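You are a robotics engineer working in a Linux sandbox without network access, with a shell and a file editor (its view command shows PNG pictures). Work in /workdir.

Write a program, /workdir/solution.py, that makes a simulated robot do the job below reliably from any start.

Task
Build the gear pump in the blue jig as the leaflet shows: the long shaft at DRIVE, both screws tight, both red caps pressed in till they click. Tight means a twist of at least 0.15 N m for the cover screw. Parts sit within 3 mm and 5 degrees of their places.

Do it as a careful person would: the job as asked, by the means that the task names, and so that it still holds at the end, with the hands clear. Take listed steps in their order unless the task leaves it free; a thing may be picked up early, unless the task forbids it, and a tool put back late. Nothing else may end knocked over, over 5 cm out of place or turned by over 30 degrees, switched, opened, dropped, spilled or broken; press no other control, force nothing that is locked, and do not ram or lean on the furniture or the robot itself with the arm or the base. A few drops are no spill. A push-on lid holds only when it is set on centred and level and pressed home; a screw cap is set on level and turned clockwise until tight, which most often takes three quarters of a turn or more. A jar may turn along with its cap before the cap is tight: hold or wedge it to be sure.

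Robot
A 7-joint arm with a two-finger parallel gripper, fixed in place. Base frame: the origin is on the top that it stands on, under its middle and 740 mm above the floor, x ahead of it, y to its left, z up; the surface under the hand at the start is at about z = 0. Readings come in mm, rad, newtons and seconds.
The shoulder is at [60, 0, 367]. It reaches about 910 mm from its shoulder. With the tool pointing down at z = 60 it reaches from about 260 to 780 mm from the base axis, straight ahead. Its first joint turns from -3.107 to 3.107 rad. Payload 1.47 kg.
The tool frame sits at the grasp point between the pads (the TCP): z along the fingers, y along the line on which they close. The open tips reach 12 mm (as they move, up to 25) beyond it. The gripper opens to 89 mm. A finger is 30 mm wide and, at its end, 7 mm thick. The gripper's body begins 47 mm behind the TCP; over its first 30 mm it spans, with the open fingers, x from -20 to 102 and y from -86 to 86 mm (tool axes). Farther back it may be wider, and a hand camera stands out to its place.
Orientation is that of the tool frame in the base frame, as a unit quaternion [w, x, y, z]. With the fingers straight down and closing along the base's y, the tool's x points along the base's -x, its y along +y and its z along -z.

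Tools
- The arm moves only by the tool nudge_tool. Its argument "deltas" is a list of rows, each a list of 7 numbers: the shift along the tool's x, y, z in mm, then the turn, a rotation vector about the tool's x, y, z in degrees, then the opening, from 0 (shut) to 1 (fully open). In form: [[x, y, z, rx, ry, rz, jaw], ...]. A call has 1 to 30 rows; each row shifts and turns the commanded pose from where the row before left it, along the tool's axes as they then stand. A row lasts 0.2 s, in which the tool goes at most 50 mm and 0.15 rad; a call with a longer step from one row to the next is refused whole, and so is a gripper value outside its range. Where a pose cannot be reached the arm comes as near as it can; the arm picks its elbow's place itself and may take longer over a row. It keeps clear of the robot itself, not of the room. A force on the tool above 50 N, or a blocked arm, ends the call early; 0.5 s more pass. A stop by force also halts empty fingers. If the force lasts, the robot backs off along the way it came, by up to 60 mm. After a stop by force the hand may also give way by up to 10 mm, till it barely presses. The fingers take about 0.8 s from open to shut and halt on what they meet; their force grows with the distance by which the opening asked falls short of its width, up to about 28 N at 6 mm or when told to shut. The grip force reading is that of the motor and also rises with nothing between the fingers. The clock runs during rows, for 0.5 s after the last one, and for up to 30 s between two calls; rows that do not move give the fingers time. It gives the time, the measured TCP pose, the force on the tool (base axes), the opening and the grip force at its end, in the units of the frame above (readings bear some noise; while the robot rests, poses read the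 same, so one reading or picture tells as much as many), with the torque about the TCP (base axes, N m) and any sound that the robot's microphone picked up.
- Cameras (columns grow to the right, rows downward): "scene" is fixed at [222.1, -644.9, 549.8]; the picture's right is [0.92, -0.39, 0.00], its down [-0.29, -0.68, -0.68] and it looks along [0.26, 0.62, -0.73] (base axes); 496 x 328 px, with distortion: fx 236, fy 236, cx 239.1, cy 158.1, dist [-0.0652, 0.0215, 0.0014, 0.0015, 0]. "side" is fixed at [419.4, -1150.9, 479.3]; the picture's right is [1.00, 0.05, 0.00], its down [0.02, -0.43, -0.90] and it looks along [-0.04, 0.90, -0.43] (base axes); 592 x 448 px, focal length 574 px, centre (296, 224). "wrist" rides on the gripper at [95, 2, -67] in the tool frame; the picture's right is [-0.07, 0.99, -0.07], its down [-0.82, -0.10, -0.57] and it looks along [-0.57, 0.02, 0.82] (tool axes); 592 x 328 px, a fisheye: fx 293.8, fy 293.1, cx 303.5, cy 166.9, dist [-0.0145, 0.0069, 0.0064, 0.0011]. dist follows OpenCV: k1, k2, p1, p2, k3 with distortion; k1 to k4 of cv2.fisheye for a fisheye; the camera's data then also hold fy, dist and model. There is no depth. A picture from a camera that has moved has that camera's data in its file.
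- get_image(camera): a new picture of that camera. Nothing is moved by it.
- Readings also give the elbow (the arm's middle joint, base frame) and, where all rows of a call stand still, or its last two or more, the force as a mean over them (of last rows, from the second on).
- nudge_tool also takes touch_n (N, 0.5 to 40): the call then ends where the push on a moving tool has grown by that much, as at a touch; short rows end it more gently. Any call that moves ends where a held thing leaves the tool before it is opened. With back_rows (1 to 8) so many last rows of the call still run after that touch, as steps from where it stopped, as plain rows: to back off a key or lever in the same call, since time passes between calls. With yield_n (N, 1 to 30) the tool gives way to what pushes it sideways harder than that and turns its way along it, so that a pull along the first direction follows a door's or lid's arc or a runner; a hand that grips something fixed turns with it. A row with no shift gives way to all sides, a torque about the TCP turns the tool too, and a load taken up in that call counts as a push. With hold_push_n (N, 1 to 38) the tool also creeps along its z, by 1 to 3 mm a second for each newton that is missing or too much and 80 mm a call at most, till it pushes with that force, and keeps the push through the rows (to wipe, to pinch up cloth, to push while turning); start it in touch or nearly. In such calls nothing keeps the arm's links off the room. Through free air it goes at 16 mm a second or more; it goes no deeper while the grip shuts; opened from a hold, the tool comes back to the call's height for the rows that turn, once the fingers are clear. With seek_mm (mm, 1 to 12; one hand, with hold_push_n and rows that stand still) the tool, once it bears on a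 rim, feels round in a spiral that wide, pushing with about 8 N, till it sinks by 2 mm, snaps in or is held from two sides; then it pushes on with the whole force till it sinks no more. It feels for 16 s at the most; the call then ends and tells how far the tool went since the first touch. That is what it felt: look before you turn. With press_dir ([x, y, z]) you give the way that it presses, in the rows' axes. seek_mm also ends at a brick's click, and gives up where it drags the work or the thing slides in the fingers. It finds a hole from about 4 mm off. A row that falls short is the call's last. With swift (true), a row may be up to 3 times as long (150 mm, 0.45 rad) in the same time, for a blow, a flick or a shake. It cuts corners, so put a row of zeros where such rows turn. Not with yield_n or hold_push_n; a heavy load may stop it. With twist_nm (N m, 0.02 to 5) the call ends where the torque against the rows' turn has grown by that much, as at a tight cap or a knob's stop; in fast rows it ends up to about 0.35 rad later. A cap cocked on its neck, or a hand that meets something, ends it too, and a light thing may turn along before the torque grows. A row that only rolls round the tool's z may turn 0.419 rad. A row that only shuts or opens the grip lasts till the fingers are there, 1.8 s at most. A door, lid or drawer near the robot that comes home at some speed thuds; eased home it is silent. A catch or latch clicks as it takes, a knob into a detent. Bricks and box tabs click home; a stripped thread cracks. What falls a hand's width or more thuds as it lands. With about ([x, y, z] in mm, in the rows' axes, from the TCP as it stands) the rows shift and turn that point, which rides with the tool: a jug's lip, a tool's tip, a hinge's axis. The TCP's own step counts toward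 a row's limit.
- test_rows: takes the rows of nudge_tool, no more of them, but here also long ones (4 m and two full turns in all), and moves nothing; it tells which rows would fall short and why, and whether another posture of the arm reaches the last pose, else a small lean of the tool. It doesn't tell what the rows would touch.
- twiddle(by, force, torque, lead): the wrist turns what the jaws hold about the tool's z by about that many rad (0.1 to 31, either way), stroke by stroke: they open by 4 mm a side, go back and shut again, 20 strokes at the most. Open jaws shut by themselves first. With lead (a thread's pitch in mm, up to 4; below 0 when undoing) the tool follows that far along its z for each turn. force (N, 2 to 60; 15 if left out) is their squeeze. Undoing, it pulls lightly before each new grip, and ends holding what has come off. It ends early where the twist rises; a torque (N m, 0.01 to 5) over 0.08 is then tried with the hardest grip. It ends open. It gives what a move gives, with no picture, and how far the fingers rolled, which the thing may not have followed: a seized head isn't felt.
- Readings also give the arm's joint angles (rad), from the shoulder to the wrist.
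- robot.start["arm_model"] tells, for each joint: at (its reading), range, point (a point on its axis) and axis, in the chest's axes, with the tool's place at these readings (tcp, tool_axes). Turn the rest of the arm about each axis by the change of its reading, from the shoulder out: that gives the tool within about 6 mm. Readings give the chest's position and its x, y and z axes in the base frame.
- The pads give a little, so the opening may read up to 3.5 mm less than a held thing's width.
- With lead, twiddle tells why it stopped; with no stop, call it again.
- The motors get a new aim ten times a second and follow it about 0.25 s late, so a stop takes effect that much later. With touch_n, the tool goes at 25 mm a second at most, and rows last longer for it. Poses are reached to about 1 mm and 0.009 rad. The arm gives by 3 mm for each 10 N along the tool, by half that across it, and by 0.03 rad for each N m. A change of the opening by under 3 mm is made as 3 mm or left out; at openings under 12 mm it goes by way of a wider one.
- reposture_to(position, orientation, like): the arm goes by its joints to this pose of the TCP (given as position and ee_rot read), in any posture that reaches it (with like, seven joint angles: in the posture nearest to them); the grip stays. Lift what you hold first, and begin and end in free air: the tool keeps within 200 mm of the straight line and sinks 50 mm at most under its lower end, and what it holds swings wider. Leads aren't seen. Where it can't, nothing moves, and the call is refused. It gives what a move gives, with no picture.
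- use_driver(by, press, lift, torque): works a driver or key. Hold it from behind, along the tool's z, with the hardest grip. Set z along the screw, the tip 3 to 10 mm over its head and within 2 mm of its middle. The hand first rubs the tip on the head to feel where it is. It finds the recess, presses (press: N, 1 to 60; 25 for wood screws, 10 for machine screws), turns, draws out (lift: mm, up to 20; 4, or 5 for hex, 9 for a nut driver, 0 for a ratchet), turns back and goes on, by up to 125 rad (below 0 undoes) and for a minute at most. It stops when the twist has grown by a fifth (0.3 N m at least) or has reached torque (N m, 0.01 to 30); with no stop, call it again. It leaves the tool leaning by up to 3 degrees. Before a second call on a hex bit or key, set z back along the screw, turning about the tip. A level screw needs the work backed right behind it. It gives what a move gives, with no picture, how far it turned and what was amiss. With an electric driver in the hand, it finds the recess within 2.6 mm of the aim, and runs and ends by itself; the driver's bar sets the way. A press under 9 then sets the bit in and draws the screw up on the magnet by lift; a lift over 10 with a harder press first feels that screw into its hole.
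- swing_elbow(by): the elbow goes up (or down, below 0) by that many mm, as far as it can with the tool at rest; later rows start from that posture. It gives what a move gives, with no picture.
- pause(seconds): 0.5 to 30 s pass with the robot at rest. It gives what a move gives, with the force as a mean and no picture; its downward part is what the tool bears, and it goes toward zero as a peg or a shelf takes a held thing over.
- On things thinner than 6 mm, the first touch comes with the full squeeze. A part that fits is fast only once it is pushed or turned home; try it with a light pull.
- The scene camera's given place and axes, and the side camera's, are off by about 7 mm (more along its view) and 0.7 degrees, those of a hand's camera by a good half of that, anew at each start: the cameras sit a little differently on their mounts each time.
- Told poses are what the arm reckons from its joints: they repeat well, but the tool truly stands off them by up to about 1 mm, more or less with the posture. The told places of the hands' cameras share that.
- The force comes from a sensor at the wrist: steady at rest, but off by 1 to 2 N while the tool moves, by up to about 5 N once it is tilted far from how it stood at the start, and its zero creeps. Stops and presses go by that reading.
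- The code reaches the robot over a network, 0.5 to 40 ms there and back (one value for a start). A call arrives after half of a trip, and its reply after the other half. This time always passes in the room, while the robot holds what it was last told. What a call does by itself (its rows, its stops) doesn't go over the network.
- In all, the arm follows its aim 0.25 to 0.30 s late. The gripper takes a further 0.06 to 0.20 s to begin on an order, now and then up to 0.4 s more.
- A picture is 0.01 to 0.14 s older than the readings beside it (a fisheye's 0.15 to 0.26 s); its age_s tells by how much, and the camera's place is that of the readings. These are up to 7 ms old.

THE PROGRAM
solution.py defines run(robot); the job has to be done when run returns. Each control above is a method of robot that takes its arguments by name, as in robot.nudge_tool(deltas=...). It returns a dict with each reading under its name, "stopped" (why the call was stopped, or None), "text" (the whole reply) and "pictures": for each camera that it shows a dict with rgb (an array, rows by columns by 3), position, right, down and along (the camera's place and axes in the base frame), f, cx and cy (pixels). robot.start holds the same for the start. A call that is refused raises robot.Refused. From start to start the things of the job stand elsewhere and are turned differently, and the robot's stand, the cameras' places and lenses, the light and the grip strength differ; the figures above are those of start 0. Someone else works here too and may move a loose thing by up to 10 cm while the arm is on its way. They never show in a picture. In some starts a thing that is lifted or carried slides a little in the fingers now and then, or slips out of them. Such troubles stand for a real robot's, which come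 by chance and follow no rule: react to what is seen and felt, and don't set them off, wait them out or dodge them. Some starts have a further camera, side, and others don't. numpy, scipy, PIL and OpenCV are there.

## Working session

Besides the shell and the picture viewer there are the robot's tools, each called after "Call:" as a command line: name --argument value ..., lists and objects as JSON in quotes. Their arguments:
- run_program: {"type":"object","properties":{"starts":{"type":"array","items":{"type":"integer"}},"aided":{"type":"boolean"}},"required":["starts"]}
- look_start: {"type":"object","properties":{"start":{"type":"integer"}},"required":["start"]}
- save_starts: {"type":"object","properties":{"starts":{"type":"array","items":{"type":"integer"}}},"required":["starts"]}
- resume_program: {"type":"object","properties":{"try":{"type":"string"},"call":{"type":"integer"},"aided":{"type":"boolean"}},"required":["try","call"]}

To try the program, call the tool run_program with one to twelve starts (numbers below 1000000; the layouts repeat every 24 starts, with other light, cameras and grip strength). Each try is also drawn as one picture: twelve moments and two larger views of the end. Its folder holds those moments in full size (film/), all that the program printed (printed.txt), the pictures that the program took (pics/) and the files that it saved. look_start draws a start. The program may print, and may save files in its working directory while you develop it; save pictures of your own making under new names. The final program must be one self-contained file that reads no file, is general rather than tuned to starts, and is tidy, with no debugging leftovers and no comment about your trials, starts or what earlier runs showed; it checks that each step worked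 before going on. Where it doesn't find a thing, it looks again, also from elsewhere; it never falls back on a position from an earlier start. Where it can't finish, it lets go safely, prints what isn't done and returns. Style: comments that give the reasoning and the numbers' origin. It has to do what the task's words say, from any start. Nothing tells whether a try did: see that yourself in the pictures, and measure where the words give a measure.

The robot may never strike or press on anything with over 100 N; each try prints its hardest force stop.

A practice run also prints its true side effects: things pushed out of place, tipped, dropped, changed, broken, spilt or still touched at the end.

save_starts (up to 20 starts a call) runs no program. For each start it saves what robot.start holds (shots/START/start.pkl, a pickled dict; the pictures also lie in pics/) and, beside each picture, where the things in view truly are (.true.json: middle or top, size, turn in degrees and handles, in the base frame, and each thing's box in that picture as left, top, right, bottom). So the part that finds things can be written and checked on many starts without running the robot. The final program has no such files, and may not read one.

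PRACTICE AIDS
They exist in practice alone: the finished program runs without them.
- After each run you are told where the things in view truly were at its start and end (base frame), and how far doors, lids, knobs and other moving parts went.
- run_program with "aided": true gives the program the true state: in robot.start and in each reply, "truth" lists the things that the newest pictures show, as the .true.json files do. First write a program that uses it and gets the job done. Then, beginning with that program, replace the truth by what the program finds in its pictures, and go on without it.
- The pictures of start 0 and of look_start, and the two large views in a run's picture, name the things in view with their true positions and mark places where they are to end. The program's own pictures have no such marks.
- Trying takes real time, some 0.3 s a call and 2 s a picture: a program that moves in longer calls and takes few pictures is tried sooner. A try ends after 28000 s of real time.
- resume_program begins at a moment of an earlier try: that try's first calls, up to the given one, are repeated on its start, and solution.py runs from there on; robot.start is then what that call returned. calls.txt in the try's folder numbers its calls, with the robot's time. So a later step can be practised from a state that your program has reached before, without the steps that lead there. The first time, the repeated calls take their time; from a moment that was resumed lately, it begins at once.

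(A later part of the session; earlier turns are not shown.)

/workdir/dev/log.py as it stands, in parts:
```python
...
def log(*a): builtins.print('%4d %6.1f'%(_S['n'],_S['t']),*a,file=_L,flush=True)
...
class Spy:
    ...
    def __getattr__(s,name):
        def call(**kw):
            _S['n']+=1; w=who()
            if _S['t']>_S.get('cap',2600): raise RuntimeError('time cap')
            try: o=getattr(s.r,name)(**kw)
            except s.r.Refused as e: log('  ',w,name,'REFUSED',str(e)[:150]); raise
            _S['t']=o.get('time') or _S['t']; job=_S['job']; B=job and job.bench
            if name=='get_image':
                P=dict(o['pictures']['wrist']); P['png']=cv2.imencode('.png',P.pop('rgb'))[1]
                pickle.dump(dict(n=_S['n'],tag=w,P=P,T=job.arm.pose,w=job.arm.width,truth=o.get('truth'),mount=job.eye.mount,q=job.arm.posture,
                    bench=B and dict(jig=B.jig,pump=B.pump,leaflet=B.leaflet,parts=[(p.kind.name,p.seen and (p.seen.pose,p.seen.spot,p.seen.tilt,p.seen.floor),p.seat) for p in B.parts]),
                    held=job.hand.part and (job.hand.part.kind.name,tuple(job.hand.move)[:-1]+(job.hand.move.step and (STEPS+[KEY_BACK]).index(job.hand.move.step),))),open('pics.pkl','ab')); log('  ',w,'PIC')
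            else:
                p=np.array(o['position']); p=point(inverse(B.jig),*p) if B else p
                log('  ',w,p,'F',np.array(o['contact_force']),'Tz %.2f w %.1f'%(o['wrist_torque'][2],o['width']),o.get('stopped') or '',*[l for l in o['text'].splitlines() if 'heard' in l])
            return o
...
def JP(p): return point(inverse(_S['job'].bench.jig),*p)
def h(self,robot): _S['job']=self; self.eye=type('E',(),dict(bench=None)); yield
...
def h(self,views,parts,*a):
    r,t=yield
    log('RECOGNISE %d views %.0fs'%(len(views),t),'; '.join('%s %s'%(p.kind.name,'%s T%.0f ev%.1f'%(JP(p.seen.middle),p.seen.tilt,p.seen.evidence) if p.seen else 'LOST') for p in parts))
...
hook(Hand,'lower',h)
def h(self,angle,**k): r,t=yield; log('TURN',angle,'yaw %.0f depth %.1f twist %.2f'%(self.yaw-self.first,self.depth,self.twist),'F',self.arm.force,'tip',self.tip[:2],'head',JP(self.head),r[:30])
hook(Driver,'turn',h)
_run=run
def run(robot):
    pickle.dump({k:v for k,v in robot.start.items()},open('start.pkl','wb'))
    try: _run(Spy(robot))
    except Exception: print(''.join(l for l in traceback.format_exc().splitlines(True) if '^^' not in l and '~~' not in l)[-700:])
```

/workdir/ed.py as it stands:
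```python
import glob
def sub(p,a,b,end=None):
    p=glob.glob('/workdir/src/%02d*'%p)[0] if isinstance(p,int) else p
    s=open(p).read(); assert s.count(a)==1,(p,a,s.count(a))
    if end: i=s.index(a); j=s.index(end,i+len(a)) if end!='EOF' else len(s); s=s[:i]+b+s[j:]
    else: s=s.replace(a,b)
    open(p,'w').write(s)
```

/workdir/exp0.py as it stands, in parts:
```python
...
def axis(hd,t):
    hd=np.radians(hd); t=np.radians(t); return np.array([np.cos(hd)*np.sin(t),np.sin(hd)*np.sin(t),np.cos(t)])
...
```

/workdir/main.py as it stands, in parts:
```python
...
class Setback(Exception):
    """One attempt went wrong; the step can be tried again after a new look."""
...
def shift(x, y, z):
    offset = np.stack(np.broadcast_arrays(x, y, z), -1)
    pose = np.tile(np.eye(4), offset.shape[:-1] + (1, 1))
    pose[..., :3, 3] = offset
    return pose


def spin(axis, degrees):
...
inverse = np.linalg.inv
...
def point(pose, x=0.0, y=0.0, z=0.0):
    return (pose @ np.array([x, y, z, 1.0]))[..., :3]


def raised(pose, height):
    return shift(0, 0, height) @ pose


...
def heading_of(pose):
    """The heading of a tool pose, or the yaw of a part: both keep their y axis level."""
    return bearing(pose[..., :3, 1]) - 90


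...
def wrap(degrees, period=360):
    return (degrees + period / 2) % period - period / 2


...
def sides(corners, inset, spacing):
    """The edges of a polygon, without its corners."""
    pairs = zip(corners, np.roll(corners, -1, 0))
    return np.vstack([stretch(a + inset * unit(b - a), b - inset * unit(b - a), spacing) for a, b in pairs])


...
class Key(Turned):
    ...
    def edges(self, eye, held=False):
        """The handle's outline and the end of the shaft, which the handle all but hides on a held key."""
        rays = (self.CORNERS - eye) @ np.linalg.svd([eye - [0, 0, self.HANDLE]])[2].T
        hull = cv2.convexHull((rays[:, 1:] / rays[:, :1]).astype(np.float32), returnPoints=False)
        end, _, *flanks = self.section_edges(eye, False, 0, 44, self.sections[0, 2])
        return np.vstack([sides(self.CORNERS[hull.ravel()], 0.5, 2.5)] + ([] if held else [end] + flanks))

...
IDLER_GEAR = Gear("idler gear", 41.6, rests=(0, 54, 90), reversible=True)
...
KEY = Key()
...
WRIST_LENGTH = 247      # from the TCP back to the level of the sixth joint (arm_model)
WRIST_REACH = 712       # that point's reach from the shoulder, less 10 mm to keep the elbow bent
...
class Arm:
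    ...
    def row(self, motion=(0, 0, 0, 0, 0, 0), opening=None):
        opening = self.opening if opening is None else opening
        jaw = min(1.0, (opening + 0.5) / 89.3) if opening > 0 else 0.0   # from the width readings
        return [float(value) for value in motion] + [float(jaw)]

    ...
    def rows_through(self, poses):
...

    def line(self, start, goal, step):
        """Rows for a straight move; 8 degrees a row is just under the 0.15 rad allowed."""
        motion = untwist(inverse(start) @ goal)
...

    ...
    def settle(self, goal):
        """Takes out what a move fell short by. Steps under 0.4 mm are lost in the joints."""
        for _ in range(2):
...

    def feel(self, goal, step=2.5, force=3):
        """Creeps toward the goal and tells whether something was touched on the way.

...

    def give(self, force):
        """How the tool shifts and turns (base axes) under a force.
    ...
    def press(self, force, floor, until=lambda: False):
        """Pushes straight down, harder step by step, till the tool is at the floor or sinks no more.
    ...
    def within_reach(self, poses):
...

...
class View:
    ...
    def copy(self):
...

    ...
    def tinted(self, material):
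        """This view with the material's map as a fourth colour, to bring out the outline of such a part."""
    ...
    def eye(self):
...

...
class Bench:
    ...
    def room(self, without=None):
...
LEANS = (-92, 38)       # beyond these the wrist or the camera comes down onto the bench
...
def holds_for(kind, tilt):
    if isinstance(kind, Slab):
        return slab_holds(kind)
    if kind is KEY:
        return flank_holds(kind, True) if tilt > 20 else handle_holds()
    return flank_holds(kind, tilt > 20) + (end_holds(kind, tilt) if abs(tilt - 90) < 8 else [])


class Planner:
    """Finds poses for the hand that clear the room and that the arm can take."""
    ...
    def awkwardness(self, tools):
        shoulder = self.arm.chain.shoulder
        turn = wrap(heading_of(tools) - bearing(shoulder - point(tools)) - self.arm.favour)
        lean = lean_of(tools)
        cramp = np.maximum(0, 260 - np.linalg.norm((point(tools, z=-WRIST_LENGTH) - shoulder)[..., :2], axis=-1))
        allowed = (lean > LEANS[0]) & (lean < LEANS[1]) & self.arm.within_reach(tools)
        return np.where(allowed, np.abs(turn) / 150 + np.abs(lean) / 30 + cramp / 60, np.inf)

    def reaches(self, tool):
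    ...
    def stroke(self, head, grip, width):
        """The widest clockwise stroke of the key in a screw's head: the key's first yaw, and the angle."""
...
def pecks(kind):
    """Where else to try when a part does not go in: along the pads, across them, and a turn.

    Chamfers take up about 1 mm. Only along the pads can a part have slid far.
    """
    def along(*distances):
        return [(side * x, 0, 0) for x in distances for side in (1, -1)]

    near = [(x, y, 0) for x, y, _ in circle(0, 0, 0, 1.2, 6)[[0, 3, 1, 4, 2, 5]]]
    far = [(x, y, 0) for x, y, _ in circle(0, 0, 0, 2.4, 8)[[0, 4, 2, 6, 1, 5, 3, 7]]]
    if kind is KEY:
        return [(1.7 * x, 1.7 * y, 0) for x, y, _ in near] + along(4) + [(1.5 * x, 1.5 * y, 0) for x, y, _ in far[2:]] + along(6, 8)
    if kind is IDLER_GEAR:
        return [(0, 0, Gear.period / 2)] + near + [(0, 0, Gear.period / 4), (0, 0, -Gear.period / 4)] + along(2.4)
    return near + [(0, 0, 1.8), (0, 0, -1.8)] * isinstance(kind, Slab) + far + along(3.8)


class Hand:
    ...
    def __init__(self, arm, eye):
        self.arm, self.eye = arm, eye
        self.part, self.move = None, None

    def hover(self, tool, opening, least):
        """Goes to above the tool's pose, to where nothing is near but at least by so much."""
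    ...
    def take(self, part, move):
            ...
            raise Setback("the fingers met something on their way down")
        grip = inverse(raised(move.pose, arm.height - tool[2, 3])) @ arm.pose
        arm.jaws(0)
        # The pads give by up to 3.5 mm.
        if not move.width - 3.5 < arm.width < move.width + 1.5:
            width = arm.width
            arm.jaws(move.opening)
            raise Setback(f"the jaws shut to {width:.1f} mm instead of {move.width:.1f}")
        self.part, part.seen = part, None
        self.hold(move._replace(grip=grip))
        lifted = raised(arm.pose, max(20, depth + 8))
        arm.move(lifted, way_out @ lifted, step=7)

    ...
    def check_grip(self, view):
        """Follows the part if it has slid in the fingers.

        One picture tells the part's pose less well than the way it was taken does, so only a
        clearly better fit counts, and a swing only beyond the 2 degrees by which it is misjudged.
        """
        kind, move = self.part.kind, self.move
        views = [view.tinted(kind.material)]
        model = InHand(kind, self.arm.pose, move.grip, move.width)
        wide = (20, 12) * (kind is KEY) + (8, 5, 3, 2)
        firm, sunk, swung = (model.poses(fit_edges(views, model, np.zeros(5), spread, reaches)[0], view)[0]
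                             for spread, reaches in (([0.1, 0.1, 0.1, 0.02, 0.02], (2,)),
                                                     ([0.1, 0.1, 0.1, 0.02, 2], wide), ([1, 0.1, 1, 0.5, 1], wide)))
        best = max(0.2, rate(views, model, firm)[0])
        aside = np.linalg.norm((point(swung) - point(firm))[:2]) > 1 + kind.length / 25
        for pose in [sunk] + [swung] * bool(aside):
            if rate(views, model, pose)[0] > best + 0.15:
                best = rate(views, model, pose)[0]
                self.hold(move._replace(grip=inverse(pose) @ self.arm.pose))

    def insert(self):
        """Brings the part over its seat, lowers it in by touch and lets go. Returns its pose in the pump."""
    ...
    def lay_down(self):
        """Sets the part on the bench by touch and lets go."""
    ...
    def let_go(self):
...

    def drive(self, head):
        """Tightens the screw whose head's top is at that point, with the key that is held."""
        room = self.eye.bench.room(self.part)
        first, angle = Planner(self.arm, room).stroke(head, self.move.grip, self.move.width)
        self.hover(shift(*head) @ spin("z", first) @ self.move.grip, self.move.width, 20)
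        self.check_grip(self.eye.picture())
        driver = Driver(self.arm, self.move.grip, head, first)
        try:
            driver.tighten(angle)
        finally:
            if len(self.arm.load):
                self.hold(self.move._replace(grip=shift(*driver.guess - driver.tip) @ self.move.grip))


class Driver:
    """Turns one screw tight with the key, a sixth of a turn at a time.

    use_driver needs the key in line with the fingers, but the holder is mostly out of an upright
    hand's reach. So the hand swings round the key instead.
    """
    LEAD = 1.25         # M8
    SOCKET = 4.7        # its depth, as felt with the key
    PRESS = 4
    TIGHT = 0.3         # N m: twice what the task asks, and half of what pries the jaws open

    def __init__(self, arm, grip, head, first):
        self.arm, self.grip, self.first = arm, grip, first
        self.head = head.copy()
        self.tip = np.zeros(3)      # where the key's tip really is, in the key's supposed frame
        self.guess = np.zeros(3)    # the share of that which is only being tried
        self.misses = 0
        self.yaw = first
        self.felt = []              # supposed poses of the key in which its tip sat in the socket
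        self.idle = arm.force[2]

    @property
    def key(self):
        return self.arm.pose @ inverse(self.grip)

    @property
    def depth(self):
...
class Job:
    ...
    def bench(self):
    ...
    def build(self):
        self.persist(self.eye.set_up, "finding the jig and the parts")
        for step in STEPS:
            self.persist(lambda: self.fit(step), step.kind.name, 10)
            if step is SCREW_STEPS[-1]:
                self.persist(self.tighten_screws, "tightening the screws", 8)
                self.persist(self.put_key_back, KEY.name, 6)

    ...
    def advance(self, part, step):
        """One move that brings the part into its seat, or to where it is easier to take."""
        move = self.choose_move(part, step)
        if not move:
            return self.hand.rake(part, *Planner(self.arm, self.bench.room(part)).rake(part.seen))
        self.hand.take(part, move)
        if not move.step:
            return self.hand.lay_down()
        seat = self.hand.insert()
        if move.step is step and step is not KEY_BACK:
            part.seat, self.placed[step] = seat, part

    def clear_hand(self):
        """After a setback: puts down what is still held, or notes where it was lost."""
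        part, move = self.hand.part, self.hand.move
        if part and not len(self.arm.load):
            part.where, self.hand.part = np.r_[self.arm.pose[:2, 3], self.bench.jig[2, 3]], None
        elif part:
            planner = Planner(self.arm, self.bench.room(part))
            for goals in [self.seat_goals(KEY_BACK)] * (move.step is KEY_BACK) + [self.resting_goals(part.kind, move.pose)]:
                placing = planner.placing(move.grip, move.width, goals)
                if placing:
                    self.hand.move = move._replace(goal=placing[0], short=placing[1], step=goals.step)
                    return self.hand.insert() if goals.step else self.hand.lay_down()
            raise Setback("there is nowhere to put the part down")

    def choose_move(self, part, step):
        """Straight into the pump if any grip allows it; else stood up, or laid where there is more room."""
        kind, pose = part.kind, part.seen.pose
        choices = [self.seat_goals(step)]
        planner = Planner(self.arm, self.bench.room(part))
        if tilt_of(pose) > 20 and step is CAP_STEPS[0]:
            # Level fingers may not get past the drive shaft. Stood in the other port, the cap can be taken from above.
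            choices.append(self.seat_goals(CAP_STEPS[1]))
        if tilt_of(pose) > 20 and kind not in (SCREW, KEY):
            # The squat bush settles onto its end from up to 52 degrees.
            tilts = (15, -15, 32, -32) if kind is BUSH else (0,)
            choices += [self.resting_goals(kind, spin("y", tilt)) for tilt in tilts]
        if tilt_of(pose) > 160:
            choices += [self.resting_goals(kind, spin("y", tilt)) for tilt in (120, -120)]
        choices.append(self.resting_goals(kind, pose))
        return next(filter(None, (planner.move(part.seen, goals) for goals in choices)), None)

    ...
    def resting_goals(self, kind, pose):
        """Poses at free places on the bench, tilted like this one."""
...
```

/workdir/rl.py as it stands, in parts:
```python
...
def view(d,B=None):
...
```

View /workdir/v/a.png

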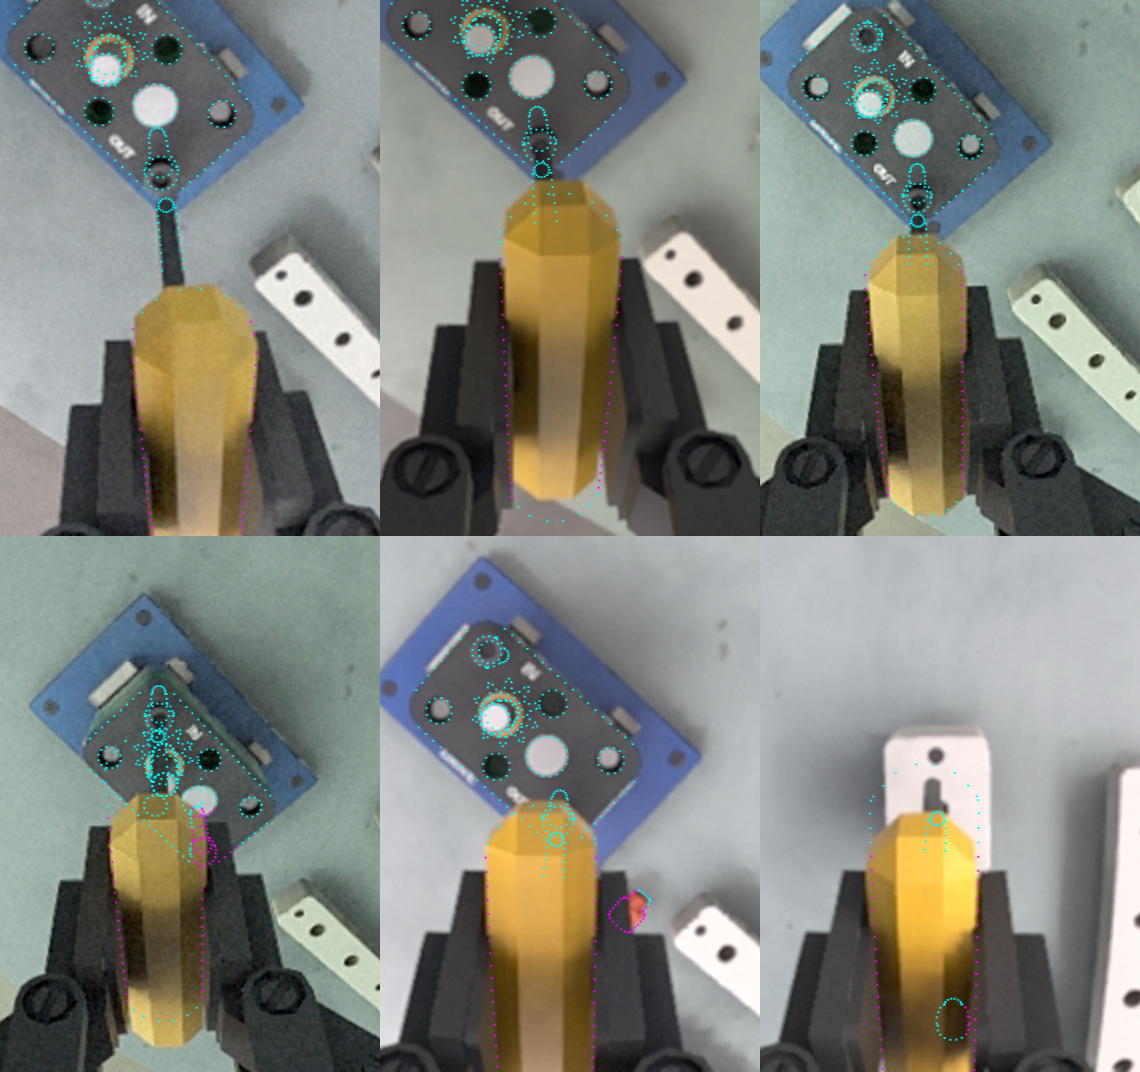

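```bash
cd /workdir && ./tv 032_start28 660 985 | sed 's/ tip / /g' | cut -c1-1900; ./tv 032_start36 700 960 | sed 's/ tip / /g'| cut -c1-1500;  ./tv 032_start30 560 690 | sed 's/ tip / /g'| cut -c1-900
```

```text
661 TAMP screw 4.6
672 GRIP hex key moved [0. 0. 0.] rot [-0. 0. -0.] q 0.88| -60 d 4.4 t 0.03 [0. 0.] h32.6 -16.8 | -120 d 4.6 [-0. -0.] h32.9 -16.3 | -180 d 4.4 [0.2 -0.2] h32.8 -16.1 | -240 d 4.3 [-0. -0.2] h32.9 -16.3 | -60 d 4.6 t 0.03 [-0.1 -0.2] h33. -16.3 | -121 d 4.6 t 0.04 [-0.1 -0.1] h33. -16.2 | -181 d 4.6 [-0.1 -0.1] h33. -16.2 | -240 d 4.3 t 0.03 [-0.1 -0.1] h33. -16.2 | -60 d 4.4 t 0.03 [-0.2 -0.1] h33. -16.2 | -120 d 4.5 t 0.04 [-0.1 -0.1] h33. -16.2 | -180 d 4.4 t 0.03 [-0.1 -0.1] h33. -16.2 | -240 d 4.3 t 0.03 [-0.1 -0.1] h33. -16.2 | -60 d 4.5 t 0.03 [-0.2 -0.1] h33.1 -16.2 | -120 d 4.5 [-0.1 -0.1] h33. -16.2 | -180 d 4.5 [-0.2 -0.1] h33. -16.2 | -240 d 4.2 [-0.1 -0.1] h33. -16.2 | -60 d 2.2 t 0.03 [-0.2 -0.1] h33. -16.2 | -60 d 4.1 t 0.04 [-0.2 2.] h33. -16.2 | -120 d 4.3 t 0.03 [-0.2 2.] h32.7 -18.2 | -180 d 4.1 [-0.3 0.3] h33. -16.4 | -241 d 3.9 t 0.03 [-0.5 0.1] h33.3 -16.5 | -60 d 4.1 t 0.04 [-0.5 0.] h33.3 -16.4 | -120 d 4.3 t 0.03 [-0.4 0.] h33.4 -16.3 | -180 d 4.3 t 0.03 [-0.3 0.1] h33.4 -16.4 | -240 d 4.0 t 0.10 [-0.3 0.1] h33.4 -16.4 |743 -2 yaw -238 d 4.1 [-0.2 0.1] h33.3 -16.4 | -60 d -4.3 t 0.03 [-0.2 0.1] h33.3 -16.4 | -60 d -0.1 t 0.04 [-0.2 0.1] h33.3 -16.4 | -60 d -0.2 t 0.03 [-0.2 2.2] h33.3 -16.4 | -60 d 2.2 t 0.10 [-0.2 -1.9] h33.3 -16.4 |769 -2 yaw -58 d 3.4 t 0.04 [-0.2 -1.9] h33.3 -16.4 | -60 d -0.5 t 0.03 [1.5 1.1] h33.3 -16.4 | -60 d -0.3 t 0.03 [-2. -0.9] h33.3 -16.4 | -60 d -0.3 [1.5 -0.9] h33.3 -16.4 | -60 d -0.6 [-2. 1.1] h33.3 -16.4 | -60 d -0.6 [-0.2 4.1] h33.3 -16.4 | -60 d 1.5 t 0.03 [-0.2 -3.9] h33.3 -16.4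 | -60 d 9.1 t 0.03 [3.4 0.1] h33.3 -16.4 | -60 d 9.1 t 0.07 [-3.8 0.1] h33.3 -16.4 |817 -2 yaw -58 d 9.1 [-3.8 0.1] h33.3 -16.4 | -60 d 9.3 t 0.05 [2.3 2.7] h33.3 -16.4 | -61 d 1.2 t 0.04 [-2.8 -2.4] h33.3 -16.4 | -60 d 1.3 t 0.03 [2.3 -2.4] h33.3 -16.4 | -61 d 9.4 t 0.03 [-2.8 2.7] h33.3 -16.4 | -60 d 9.2 t 0.05 [-0.2 6.1] h33.3 -1
867 GRIP hex key moved [1.6 -0.1 -7.7] rot [0. 0. -0.] q 0.42| -60 d -2.3 t 0.03 [0. 0.] h-33.1 15.8 | -60 d 1.3 t 0.04 [0. 0.] h-33.1 15.8 | -60 d -1.6 t 0.05 [0. 2.] h-33.1 15.8 | -60 d 1.4 t 0.04 [0. 0.] h-33.1 15.8 | -60 d 0.9 t 0.04 [0. 2.] h-33.1 15.8 | -60 d -1.7 t 0.03 [0. -2.] h-33.1 15.8 | -60 d 4.9 t 0.05 [0. 0.] h-33.1 15.8 | -120 d 5.2 t 0.05 [-0. 0.] h-33.1 16.1 | -180 d 4.9 t 0.04 [-0.3 0.1] h-32.9 16. | -240 d 5.1 t 0.03 [-0.4 -0.1] h-32.6 16.1 |917 -2 yaw -238 d 4.6 [-0.3 -0.1] h-32.7 16.1 | -60 d 3.7 t 0.04 [-0.3 -0.1] h-32.7 16.1 | -120 d 4.6 t 0.03 [-0.4 -0.1] h-32.7 16.1 | -180 d 4.7 t 0.03 [-0.3 -0.1] h-32.7 16. | -240 d 4.9 t 0.04 [-0.3 -0.1] h-32.7 16. | -60 d 4.9 t 0.04 [-0.2 0.] h-32.9 16. | -120 d 5.0 t 0.04 [-0.2 0.] h-32.9 16. | -180 d 4.7 t 0.04 [-0.2 0.] h-32.9 16. | -240 d 4.8 [-0.2 0.1] h-32.9 15.9 | -60 d 4.7 t 0.04 [-0.2 0.1] h-32.9 15.9 | -120 d 4.9 t 0.04 [-0.2 0.1] h-32.9 15.9 | -180 d 4.9 t 0.03 [-0.2 0.1] h-32.9 15.9 | -240 d 4.6 t 0.03 [-0.1 0.1] h-32.9 15.8 | -60 d 4.8 t 0.03 [-0.1 0.1] h-32.9 15.8 | -120 d 4.9 t 0.04 [-0.1 0.2] h-32.9 15.9 | -180 d 4.6 t 0.03 [-0.1 0.2] h-32.9 15.9 | -240 d 4.7 t 0.03 [-0.1 0.2] h-32.9 15.9 | -60 d 4.9 [-0.1 0.2] h-32.9 15.9 | -77 d 5.0 t -0.12 [-0.1 0.2] h-32.9 15.9 STOP|969 6 yaw -81 d 4.9 t 0.24 [-0.1 0.2] h-32.9 15.9 |970 6 yaw -87 d 4.8 t 0.34 [-0.1 0.2] h-32.9 15.9 |971 -2 yaw -86 d 4.9 t 0.05 [-0.1 0.2] h-32.9 15.9 
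979 GRIP hex key moved [-18.7 0.3 7.] rot [-0. 0. 0.] q 0.86|
700 TAMP screw 4.6
703 TAMP screw 4.7
714 GRIP hex key moved [0. 0. 0.] rot [0. 0. 0.] q 0.67| -60 d 3.0 [0. 0.] h32.7 -17.3 | -120 d 4.6 [0. -0.] h32.3 -16.6 | -180 d 4.6 [-0.3 0.1] h32.6 -16.8 | -240 d 4.7 [-0.3 -0.] h32.6 -16.6 | -60 d -1.4 [-0.2 -0.2] h32.7 -16.5 | -60 d 1.5 [-0.2 -0.2] h32.7 -16.5 | -60 d -1.0 [-0.2 1.9] h32.7 -16.5 | -60 d 3.7 [-0.2 -2.2] h32.7 -16.5 | -120 d 3.6 [-0.2 -2.2] h33.3 -16. | -180 d 3.6 [-0.2 -2.2] h33.3 -16. | -240 d 3.8 [-0.1 -1.8] h32.9 -16.2 | -60 d 3.6 [-0.1 -1.8] h32.9 -16.3 | -120 d 3.9 [-0. -1.7] h32.9 -16.2 | -180 d 3.7 [-0. -1.7] h33. -16.2 | -240 d 3.6 [0. -1.7] h32.9 -16.2 | -60 d -3.8 [0.1 -1.6] h32.9 -16.2 | -60 d 0.2 [0.1 -1.6] h32.9 -16.2 | -60 d 10.7 [0.1 0.4] h32.9 -16.2 | -60 d 0.4 [0.1 -3.7] h32.9 -16.2 | -60 d 0.2 [1.8 -0.6] h32.9 -16.2 | -60 d 0.2 [-1.7 -2.7] h32.9 -16.2 | -60 d 0.2 [1.8 -2.7] h32.9 -16.2 | -60 d 6.7 t 0.03 [-1.7 -0.6] h32.9 -16.2 | -120 d 6.6 [-1.7 -0.6] h30.9 -16.2 | -180 d 6.4 [-2.7 -1.7] h32.1 -15.3 | -240 d 6.1 [-2.8 -2.2] h32.5 -15. | -60 d 5.8 [-3.1 -2.8] h33.2 -14.9 | -120 d 5.8 [-3.3 -2.7] h32.9 -14.9 | -180 d 5.6 [-3.5 -2.8] h32.8 -14.7 | -240 d 5.7 t 0.03 [-3.6 -3.] h33. -14.5 | -60 d -0.8 [-3.9 -3.8] h33.8 -14.3 | -60 d -1.0 [-3.9 -1.8] h33.8 -14.3 | -60 d -0.8 [-3.9 -5.8] h33.8 -14.3 | -60 d -1.0 t 0.03 [-2.1 -2.8] h33.8 -14.3 | -60 d -0.7 [-5.6 -4.8] h33.8 -14.3 | -60 d -0.7 t 0.04 [-2.1 -4.8] h33.8 -14.3 | -60 d -0.8 t 0.03 [-5.6 -2.8] h33.8 -14.3 | -60 d -0.7 t 0.03 [-3.9 0.2] h33.8 -14.3 | -60 d -0.7 t 0.04 [-3.9 -7.8] h33.
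953 PRINT tightening the screws: the key does not find the screw's socket
958 GRIP hex key moved [-25.7 4.4 22.9] rot [-0. 0. 0.] q 0.58|
567 GRIP hex key moved [1.3 0.3 0.5] rot [0. -0. 0.] q 0.94| -60 d 0.3 [0. 0.] h32.8 -16.2 | -60 d 2.1 [0. 2.] h32.8 -16.2 | -60 d 0.0 [0. -2.] h32.8 -16.2 | -60 d 1.3 [1.8 1.] h32.8 -16.2 | -60 d -0.1 [-1.8 -1.] h32.8 -16.2 | -60 d -0.0 [1.8 -1.] h32.8 -16.2 | -60 d 0.2 [-1.8 1.] h32.8 -16.2 | -60 d 0.2 [0. 4.] h32.8 -16.2 | -60 d 0.2 [0. -4.] h32.8 -16.2 | -60 d 0.4 [3.6 0.] h32.8 -16.2 | -60 d 0.3 [-3.6 -0.] h32.8 -16.2 | -60 d 0.4 [2.5 2.5] h32.8 -16.2 | -60 d 0.5 [-2.5 -2.5] h32.8 -16.2 | -60 d 0.4 [2.5 -2.5] h32.8 -16.2 | -60 d 0.5 t 0.03 [-2.5 2.5] h32.8 -16.2 | -60 d 0.7 [0. 6.] h32.8 -16.2 | -60 d 0.7 t 0.03 [0. -6.] h32.8 -16.2 | -60 d 0.7 t 0.03 [0. 8.] h32.8 -16.2 | -60 d 11.6 [0. -8.] h32.8 -16.2 
683 PRINT tightening the screws: the key does not find the screw's socket
687 GRIP hex key moved [0. 0. 0.] rot [0. -0. 0.] q 0.87|
```

```bash
cd /workdir && cat dev/x3.py; cp -r src v/src_bak3; python3 - <<'EOF'
from ed import sub
sub(9,'''    if kind is KEY:
        return [(1.7''','',end='    if kind is IDLER_GEAR:')
sub(9,"        wide = (20, 12) * (kind is KEY) + (8, 5, 3, 2)\n","        wide = (8, 5, 3, 2)\n")
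sub(9,'''    def drive(self, head):''','''    def drive(self, head):
        """Tightens the screw whose head's top is at that point, with the key that is held."""
        pump, move = self.eye.bench.pump, self.move
        first, angle = Planner(self.arm, self.eye.bench.room(self.part)).stroke(head, move.grip, move.width)
        self.hover(shift(*head) @ spin("z", first) @ move.grip, move.width, 20 - self.driver.tip[2])
        self.driver.aim(head, pump @ spin("z", 180 * (point(inverse(pump), *head)[0] < 0)) @ shift(46, 0, 52), angle)
        self.driver.tighten()

    def stow_key(self):
        """Back into its holder, with the hand as it was when it took the key."""
        move = self.move
        self.hover(move.pose @ move.grip, move.width, 66 - self.driver.tip[2])
        self.driver.aim(point(self.eye.bench.jig, 310, 75, 40), self.eye.bench.jig @ shift(282, 63, 40) @ spin("z", 180), 0)
        self.driver.stow(46)
        self.let_go()


class Driver:
    """Works with the key, which is held by its handle.

    use_driver needs the key in line with the fingers, but the holder is mostly out of an upright
    hand's reach. So the hand swings round the key instead. The key may sink and swing between the
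    pads, and its handle hides its tip from the camera, so where the tip is has to be felt.
    """
    LEAD = 1.25         # M8
    SOCKET = 4.7        # its depth, as felt with the key
    PRESS = 4
    TIGHT = 0.3         # N m: twice what the task asks, and half of what pries the jaws open
    CLEAR = 9           # the tip's height over a hole between two tries

    def __init__(self, arm, grip):
        self.arm, self.grip = arm, grip
        self.tip = np.zeros(3)      # where the key's tip really is, in the frame that the key had when it was taken

    def aim(self, mouth, edge, angle):
        """Begins work on a hole, with the key above it.

        The edge is a frame on the rim of a flat top nearby, its x pointing out; the angle is a stroke's.
        """
        self.mouth, self.edge, self.angle = mouth.copy(), edge, angle
        self.first = self.yaw = heading_of(self.key)
        self.idle = self.arm.force[2]
        self.guess = np.zeros(3)    # how far aside the next try goes
        self.misses = 0
        self.felt = []              # the key's frames while its tip sat in the socket

    @property
    def key(self):
        return self.arm.pose @ inverse(self.grip)

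    @property
    def depth(self):
        return self.mouth[2] - point(self.key, *self.tip)[2]

    @property
    def engaged(self):
        return abs(self.depth - self.SOCKET) < 2.2

    @property
    def twist(self):
        """The torque about the screw's axis."""
        return (self.arm.torque + np.cross(point(self.arm.pose) - self.mouth, self.arm.force) / 1000)[2]

    def tool(self, yaw, lift):
        return raised(shift(*self.mouth), lift) @ spin("z", yaw) @ shift(*-self.tip - self.guess) @ self.grip

    def tighten(self):
        """Strokes, a sixth of a turn at a time, till the screw is tight. It takes about four turns."""
        sixths = 0
        while sixths < 40:
            # The handle starts 16 mm above the pads' end, and 13 mm at the tip is a lean of 7 degrees.
            if self.tip[2] < -8 or abs(self.tip[1]) > 13:
                raise Setback("the key has slid in the fingers and is taken anew")
            self.set_down()
            for count in range(self.angle // 60):
                # Within a sixth of a turn the flats line up and the tip drops in, if it is over the socket.
                stopped = self.turn(60, twist_nm=self.TIGHT / 2)
                if self.engaged:
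                    sixths += 1
                    self.learn()
                    if stopped or self.twist > self.TIGHT / 2:
                        if self.pull_tight():
                            return self.lift_off()
                        break
                elif count or not 0.8 < self.depth < self.SOCKET:       # a tip that has just caught gets one more sixth
                    break
            depth, engaged = self.depth, self.engaged
            self.lift_off()
            if not engaged:
                self.search(depth)
        raise Setback("the screw does not come tight")

    def stow(self, depth):
        """Puts the key into a plain hole of that depth."""
        arm = self.arm
        self.set_down()
        while self.depth < 5:
            reached = self.depth
            self.rise()
            self.search(reached)
            self.set_down()
        # With the handle brought over the hole, the key swings back upright about its tip.
        self.tip[1] = 0
        arm.move(self.tool(self.yaw, -self.depth), step=3)
        arm.feel(self.tool(self.yaw, -depth - 1), step=4, force=4)
        arm.press(8, self.tool(self.yaw, 3 - depth)[2, 3])

    def search(self, depth):
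        """The tip got only to that depth. Chooses where to try next; a tip that was not on the rim is felt anew."""
        self.felt.clear()
        self.misses += 1
        if self.misses > 16:
            raise Setback("the key does not find its hole")
        if self.misses % 8 == 1 or not -1.2 < depth < self.SOCKET:
            self.guess, self.guesses = np.zeros(3), itertools.cycle(pecks(KEY)[self.misses // 8 * 6:])
            self.feel_tip()
        else:
            along, across, _ = next(self.guesses)
            self.guess = np.array([across, along, 0])

    def feel_tip(self):
        """Touches the flat top with the tip, and then its flank. That tells how far the key has sunk and swung."""
        def tool(out, up):
            return shift(*point(self.edge, out, 0, up) - self.mouth) @ self.tool(self.yaw, 0)

        def tip():
            return point(inverse(self.edge) @ self.key, *self.tip)

        arm, middle = self.arm, self.first - self.angle / 2
        self.swing(middle + wrap(heading_of(self.edge) + 90 - middle, 180))
        high = tip()[2]
        arm.move(tool(-12, high), step=15)
        if not arm.feel(tool(-12, -5), step=3):
            raise Setback("the key's tip was not felt")
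        self.tip[2] -= tip()[2]
        arm.move(tool(-12, 8), tool(18, 8), step=15)
        arm.feel(tool(18, -3.5), step=3)
        # A sideways 3 N would swing the key, so the force is read at rest, where it is steady to 0.3 N.
        forces = []
        for out in np.arange(17, -12, -2):
            arm.run(arm.line(arm.pose, tool(out, -3.5), 4) + 3 * [arm.row()])
            forces.append(arm.force @ self.edge[:3, 0])
            if forces[-1] > np.median(forces[:3]) + 0.9:
                self.tip[1] += (KEY.sections[0, 2] - tip()[0]) * (self.edge[:3, 0] @ self.key[:3, 1])
                break
        arm.move(tool(8, -3.5), tool(8, high), step=8)

    def swing(self, yaw):
        """Swings round above the hole."""
        arm = self.arm
        poses = self.tool(np.linspace(self.yaw, yaw, int(abs(yaw - self.yaw) / 8) + 2), max(self.CLEAR, -self.depth))
        if arm.run(arm.line(arm.pose, poses[0], 10) + arm.rows_through(poses) + [arm.row()]):
            raise Setback(f"the hand was stopped with the key ({arm.stopped})")
        self.yaw = yaw

    def set_down(self):
        """Goes back to the stroke's start, and lowers the tip till it bears."""
        arm, above = self.arm, self.tool(self.first, self.CLEAR)
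        self.swing(self.first)
        if self.depth > -self.CLEAR - 2 or not arm.feel(above, step=5):
            arm.settle(above)
            self.idle = arm.force[2]
            arm.feel(self.tool(self.yaw, -2 * self.SOCKET))

    def turn(self, angle, **options):
        """Turns clockwise. On the way it gives in to side forces and makes up the push along the screw."""
        arm = self.arm
        count = int(np.ceil(abs(angle) / 6))
        share = np.linspace(0, 1, count + 1)
        # The hand's tilt under load about doubles the sideways give at the key's tip.
        relief = arm.give((arm.force - [0, 0, self.PRESS]) * [1.5, 1.5, 1])[0]
        offsets = np.minimum(1, share * count / 2)[:, None] * relief if count > 1 else share[:, None] * relief
        poses = shift(*offsets.T) @ self.tool(self.yaw - share * angle, -share * angle / 360 * self.LEAD)
        stopped = arm.run(arm.rows_through(poses) + [arm.row()], **options)
        turned = wrap(self.yaw - heading_of(self.key))
        self.yaw -= turned
        if self.engaged:
            self.mouth[2] -= turned / 360 * self.LEAD
        return stopped

    def learn(self):
        """The tip stays in the socket as the hand swings round, which tells where each of them is."""
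        self.tip, self.guess, self.misses = self.tip + self.guess, np.zeros(3), 0
        self.felt.append(self.key)
        rows = [np.c_[key[:2, :2], -np.eye(2), -key[:2, 3]] for key in self.felt]
        rows = np.vstack(rows + [0.3 * np.c_[np.eye(4), np.r_[self.tip[:2], self.mouth[:2]]]])      # in doubt both stay
        tip, mouth = np.linalg.lstsq(rows[:, :4], rows[:, 4], rcond=None)[0].reshape(2, 2)
        self.edge = shift(*mouth - self.mouth[:2], 0) @ self.edge
        self.tip[:2], self.mouth[:2] = tip, mouth

    def pull_tight(self):
        """Steps of about 0.08 N m till the twist is enough. A stop by twist would slacken it unread."""
        for _ in range(7):
            if self.twist > self.TIGHT:
                break
            self.turn(6)
        return self.twist > self.TIGHT

    def lift_off(self):
        """Takes the twist off the key and draws it out.

        A key that still binds would lift the pump, so the first pull is no longer than the arm gives.
        """
        arm = self.arm
        for _ in range(20):
            if self.twist < self.TIGHT / 5:
                arm.move(raised(arm.pose, 7), step=4)
                if arm.force[2] > self.idle - 4:
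                    break
            self.turn(-2)
        self.rise()

    def rise(self):
        self.arm.move(raised(self.arm.pose, max(4, self.depth + self.CLEAR)), step=6)


''',end='EOF')
sub(9,"        self.part, self.move = None, None\n","        self.part, self.move = None, None\n        self.driver = None      # while the key is held by its handle\n")
sub(9,"        self.part, part.seen = part, None\n","        self.part, part.seen = part, None\n        self.driver = Driver(arm, grip) if part.kind is KEY and depth > 0 else None\n")
sub(9,'''        kind, move = self.part.kind, self.move
        views = [view.tinted(kind.material)]
''','''        kind, move = self.part.kind, self.move
        views = [view.tinted(kind.material)]
''')
sub(10,'''        elif part:
            planner =''','''        elif part and self.hand.driver:
            self.hand.stow_key()
        elif part:
            goals = self.resting_goals(part.kind, move.pose)
            placing = Planner(self.arm, self.bench.room()).placing(move.grip, move.width, goals)
            if not placing:
                raise Setback("there is nowhere to put the part down")
            self.hand.move = move._replace(goal=placing[0])
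            self.hand.lay_down()

''',end='    def choose_move(self, part, step):')
sub(10,"        self.hand.insert()\n        # A screw that binds","        self.hand.stow_key()\n        # A screw that binds")
sub(10,'"tightening the screws", 8)','"tightening the screws", 14)')
sub(8,'''        allowed = (lean > LEANS[0]) & (lean < LEANS[1]) & self.arm.within_reach(tools)
        return np.where(allowed, np.abs(turn) / 150 + np.abs(lean) / 30 + cramp / 60, np.inf)
''','''        strain = np.maximum(0, np.linalg.norm(wrist, axis=-1) + 15 - WRIST_REACH)
        allowed = (lean > LEANS[0]) & (lean < LEANS[1]) & self.arm.within_reach(tools)
        return np.where(allowed, np.abs(turn) / 150 + np.abs(lean) / 30 + cramp / 60 + strain / 15, np.inf)
''')
sub(8,'''        cramp = np.maximum(0, 260 - np.linalg.norm((point(tools, z=-WRIST_LENGTH) - shoulder)[..., :2], axis=-1))
''','''        wrist = point(tools, z=-WRIST_LENGTH) - shoulder
        cramp = np.maximum(0, 260 - np.linalg.norm(wrist[..., :2], axis=-1))
''')
sub(2,'''        """The handle's outline and the end of the shaft, which the handle all but hides on a held key."""''','''        """The handle's outline and the end of the shaft."""''')
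sub(2,"[sides(self.CORNERS[hull.ravel()], 0.5, 2.5)] + ([] if held else [end] + flanks))","[sides(self.CORNERS[hull.ravel()], 0.5, 2.5), end] + flanks)")
sub('dev/log.py',"'tip',self.tip[:2],'head',JP(self.head)","'tip',(self.tip+self.guess)[:2],'head',JP(self.mouth)")
sub('dev/log.py',"_run=run\n","def h(self): yield; log('FELT',self.tip)\nhook(Driver,'feel_tip',h)\ndef h(self,d): yield; log('STOWED depth %.1f'%self.depth,self.arm.force)\nhook(Driver,'stow',h)\n_run=run\n")
sub('dev/log.py',"'Tz %.2f w %.1f'%(o['wrist_torque'][2],o['width'])","'T %.2f %.2f %.2f w %.1f'%(*o['wrist_torque'],o['width'])")
EOF
W=120 ./lg 032_start24 594 615; sed -n '600,612p' runs/032_start24/calls.txt
```

```text
class RS(Spy):
    def __init__(s,r): s.r=r; s.start=pickle.load(open('/workdir/runs/022_start0/start.pkl','rb')); s.Refused=r.Refused
def run(robot):
    job=Job(RS(robot)); a=job.arm; a.take(robot.start); a.opening=a.width
    d=pickle.load(open('/workdir/v/b0.pkl','rb')); b=d['bench']; B=job.eye.bench=Bench(b['jig'],b['leaflet']); B.racks=b['racks']; job.eye.mount=d['mount']
    for step in STEPS[:10]:
        p=next(p for p in B.parts if p.kind is step.kind and p.seat is None); p.seat=shift(*step.seat); job.placed[step]=p
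    B.key.where=point(B.racks,310,75,52); job.done.add(SCREW_STEPS[1])
    old=Driver.pull_tight
    def more(self):
        for lim in (.08,.12,.16,.2,.25,.3,.4,.5,.6,.8,1.,1.3):
            t0=self.twist
            st=a.run(a.rows_through(self.tool(self.yaw-np.arange(21)*1.5,0)),twist_nm=lim); self.yaw-=wrap(self.yaw-heading_of(self.key)); t1=self.twist
            a.run([a.row()]*4)
            print('lim %.2f from %.2f yaw %.1f twist %.2f then %.2f depth %.1f w %.1f'%(lim,t0,self.yaw-self.first,t1,self.twist,self.depth,a.width),a.force,st[:20],a.sounds)
            if 'crack' in a.sounds or self.yaw-self.first<-290: break
        o=robot.get_image(camera='wrist'); print([t for t in o['truth'] if 'screw' in t['name'] or 'cover' in t['name']]); print(o['text'][-300:]); return True
    Driver.pull_tight=more
    a.move(raised(a.pose,100))
    try: job.eye.inspect(B.parts[2]); job.tighten_screws()
    except Exception: print(traceback.format_exc()[-900:])
 594 780.3 fit/secure/inspect/look/picture PIC
 594 780.3 PUMP True [0.2 -1.4 -0.6 0.5] slid [0.2 -1.4] q 0.78
 595 783.3 tighten_screws/put_key_back/find/close_views/travel [280.3 117.8 142.6] F [0.1 0.5 0.8] Tz 0.02 w 0.0 
 596 784.3 tighten_screws/put_key_back/find/close_views/travel [280.1 118. 142.7] F [0. 0.3 0.5] Tz 0.02 w 0.0 
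 598 785.0 tighten_screws/put_key_back/find/close_views/picture PIC
 599 786.7 tighten_screws/put_key_back/find/close_views/travel [256.8 63. 166.3] F [-0.4 0.4 0.1] Tz -0.01 w 0.0 
 600 787.6 tighten_screws/put_key_back/find/close_views/travel [256.9 63. 166.] F [-0.2 0.3 0.3] Tz -0.01 w 0.0 
 602 788.4 tighten_screws/put_key_back/find/close_views/picture PIC
 602 788.4 RECOGNISE 2 views 2s hex key [310. 75.1 52.] T-0 ev9.8
 603 791.6 tighten_screws/tamp/hover/travel [33. -17.2 114.4] F [-0.2 0.4 0.3] Tz 0.00 w 0.0 
 604 792.5 tighten_screws/tamp/hover/travel [33.1 -17.3 114.2] F [-0.2 0.5 0.2] Tz 0.00 w 0.0 
 605 795.2 tighten_screws/tamp/feel [33.4 -17.6 89.1] F [-0.6 0.2 1.2] Tz 0.02 w 0.0 stopped in row 11: the force on the
 606 796.1 tighten_screws/tamp [33.4 -16. 114.4] F [-0.1 0.3 0.4] Tz 0.01 w 0.0 
 606 796.1 TAMP screw 5.0
 607 797.7 tighten_screws/tamp/hover/travel [-32.9 14. 113.3] F [-0.6 0.2 0.5] Tz 0.00 w 0.0 
 608 800.4 tighten_screws/tamp/feel [-32.8 13.9 89.1] F [0. 0.4 1.] Tz 0.00 w 0.0 stopped in row 11: the force on the to
 609 801.3 tighten_screws/tamp [-33.7 14. 113.8] F [-0.2 0.4 0.5] Tz 0.01 w 0.0 
 609 801.3 TAMP screw 5.0
 610 804.0 tighten_screws/take/hover/travel [309.2 74.6 148.5] F [-0.4 0. 0.1] Tz 0.01 w 0.0 
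 611 804.9 tighten_screws/take/hover/travel [309.6 75.4 149.] F [-0.2 0.3 0.5] Tz 0.01 w 40.0 
 612 805.8 tighten_screws/take/settle [309.4 74.6 149.] F [-0.3 0.2 0.4] Tz 0.01 w 40.0 
 613 808.4 tighten_screws/take/feel [308.6 74.8 106.3] F [-0.2 0.2 0.4] Tz 0.01 w 40.0 
 614 809.7 tighten_screws/take/jaws [308.6 74.8 106.3] F [-0.3 0.2 0.6] Tz 0.01 w 18.0 
 615 812.4 tighten_screws/take [308.9 74.8 160.6] F [-0.1 0.1 -0.1] Tz 0.00 w 18.0 
600 788.4 s get_image
601 791.6 s reposture_to
602 792.5 s nudge_tool
603 795.2 s nudge_tool
604 796.1 s nudge_tool
605 797.7 s nudge_tool
606 800.4 s nudge_tool
607 801.3 s nudge_tool
608 804.0 s reposture_to
609 804.9 s nudge_tool
610 805.8 s nudge_tool
611 808.4 s nudge_tool
612 809.7 s nudge_tool
```

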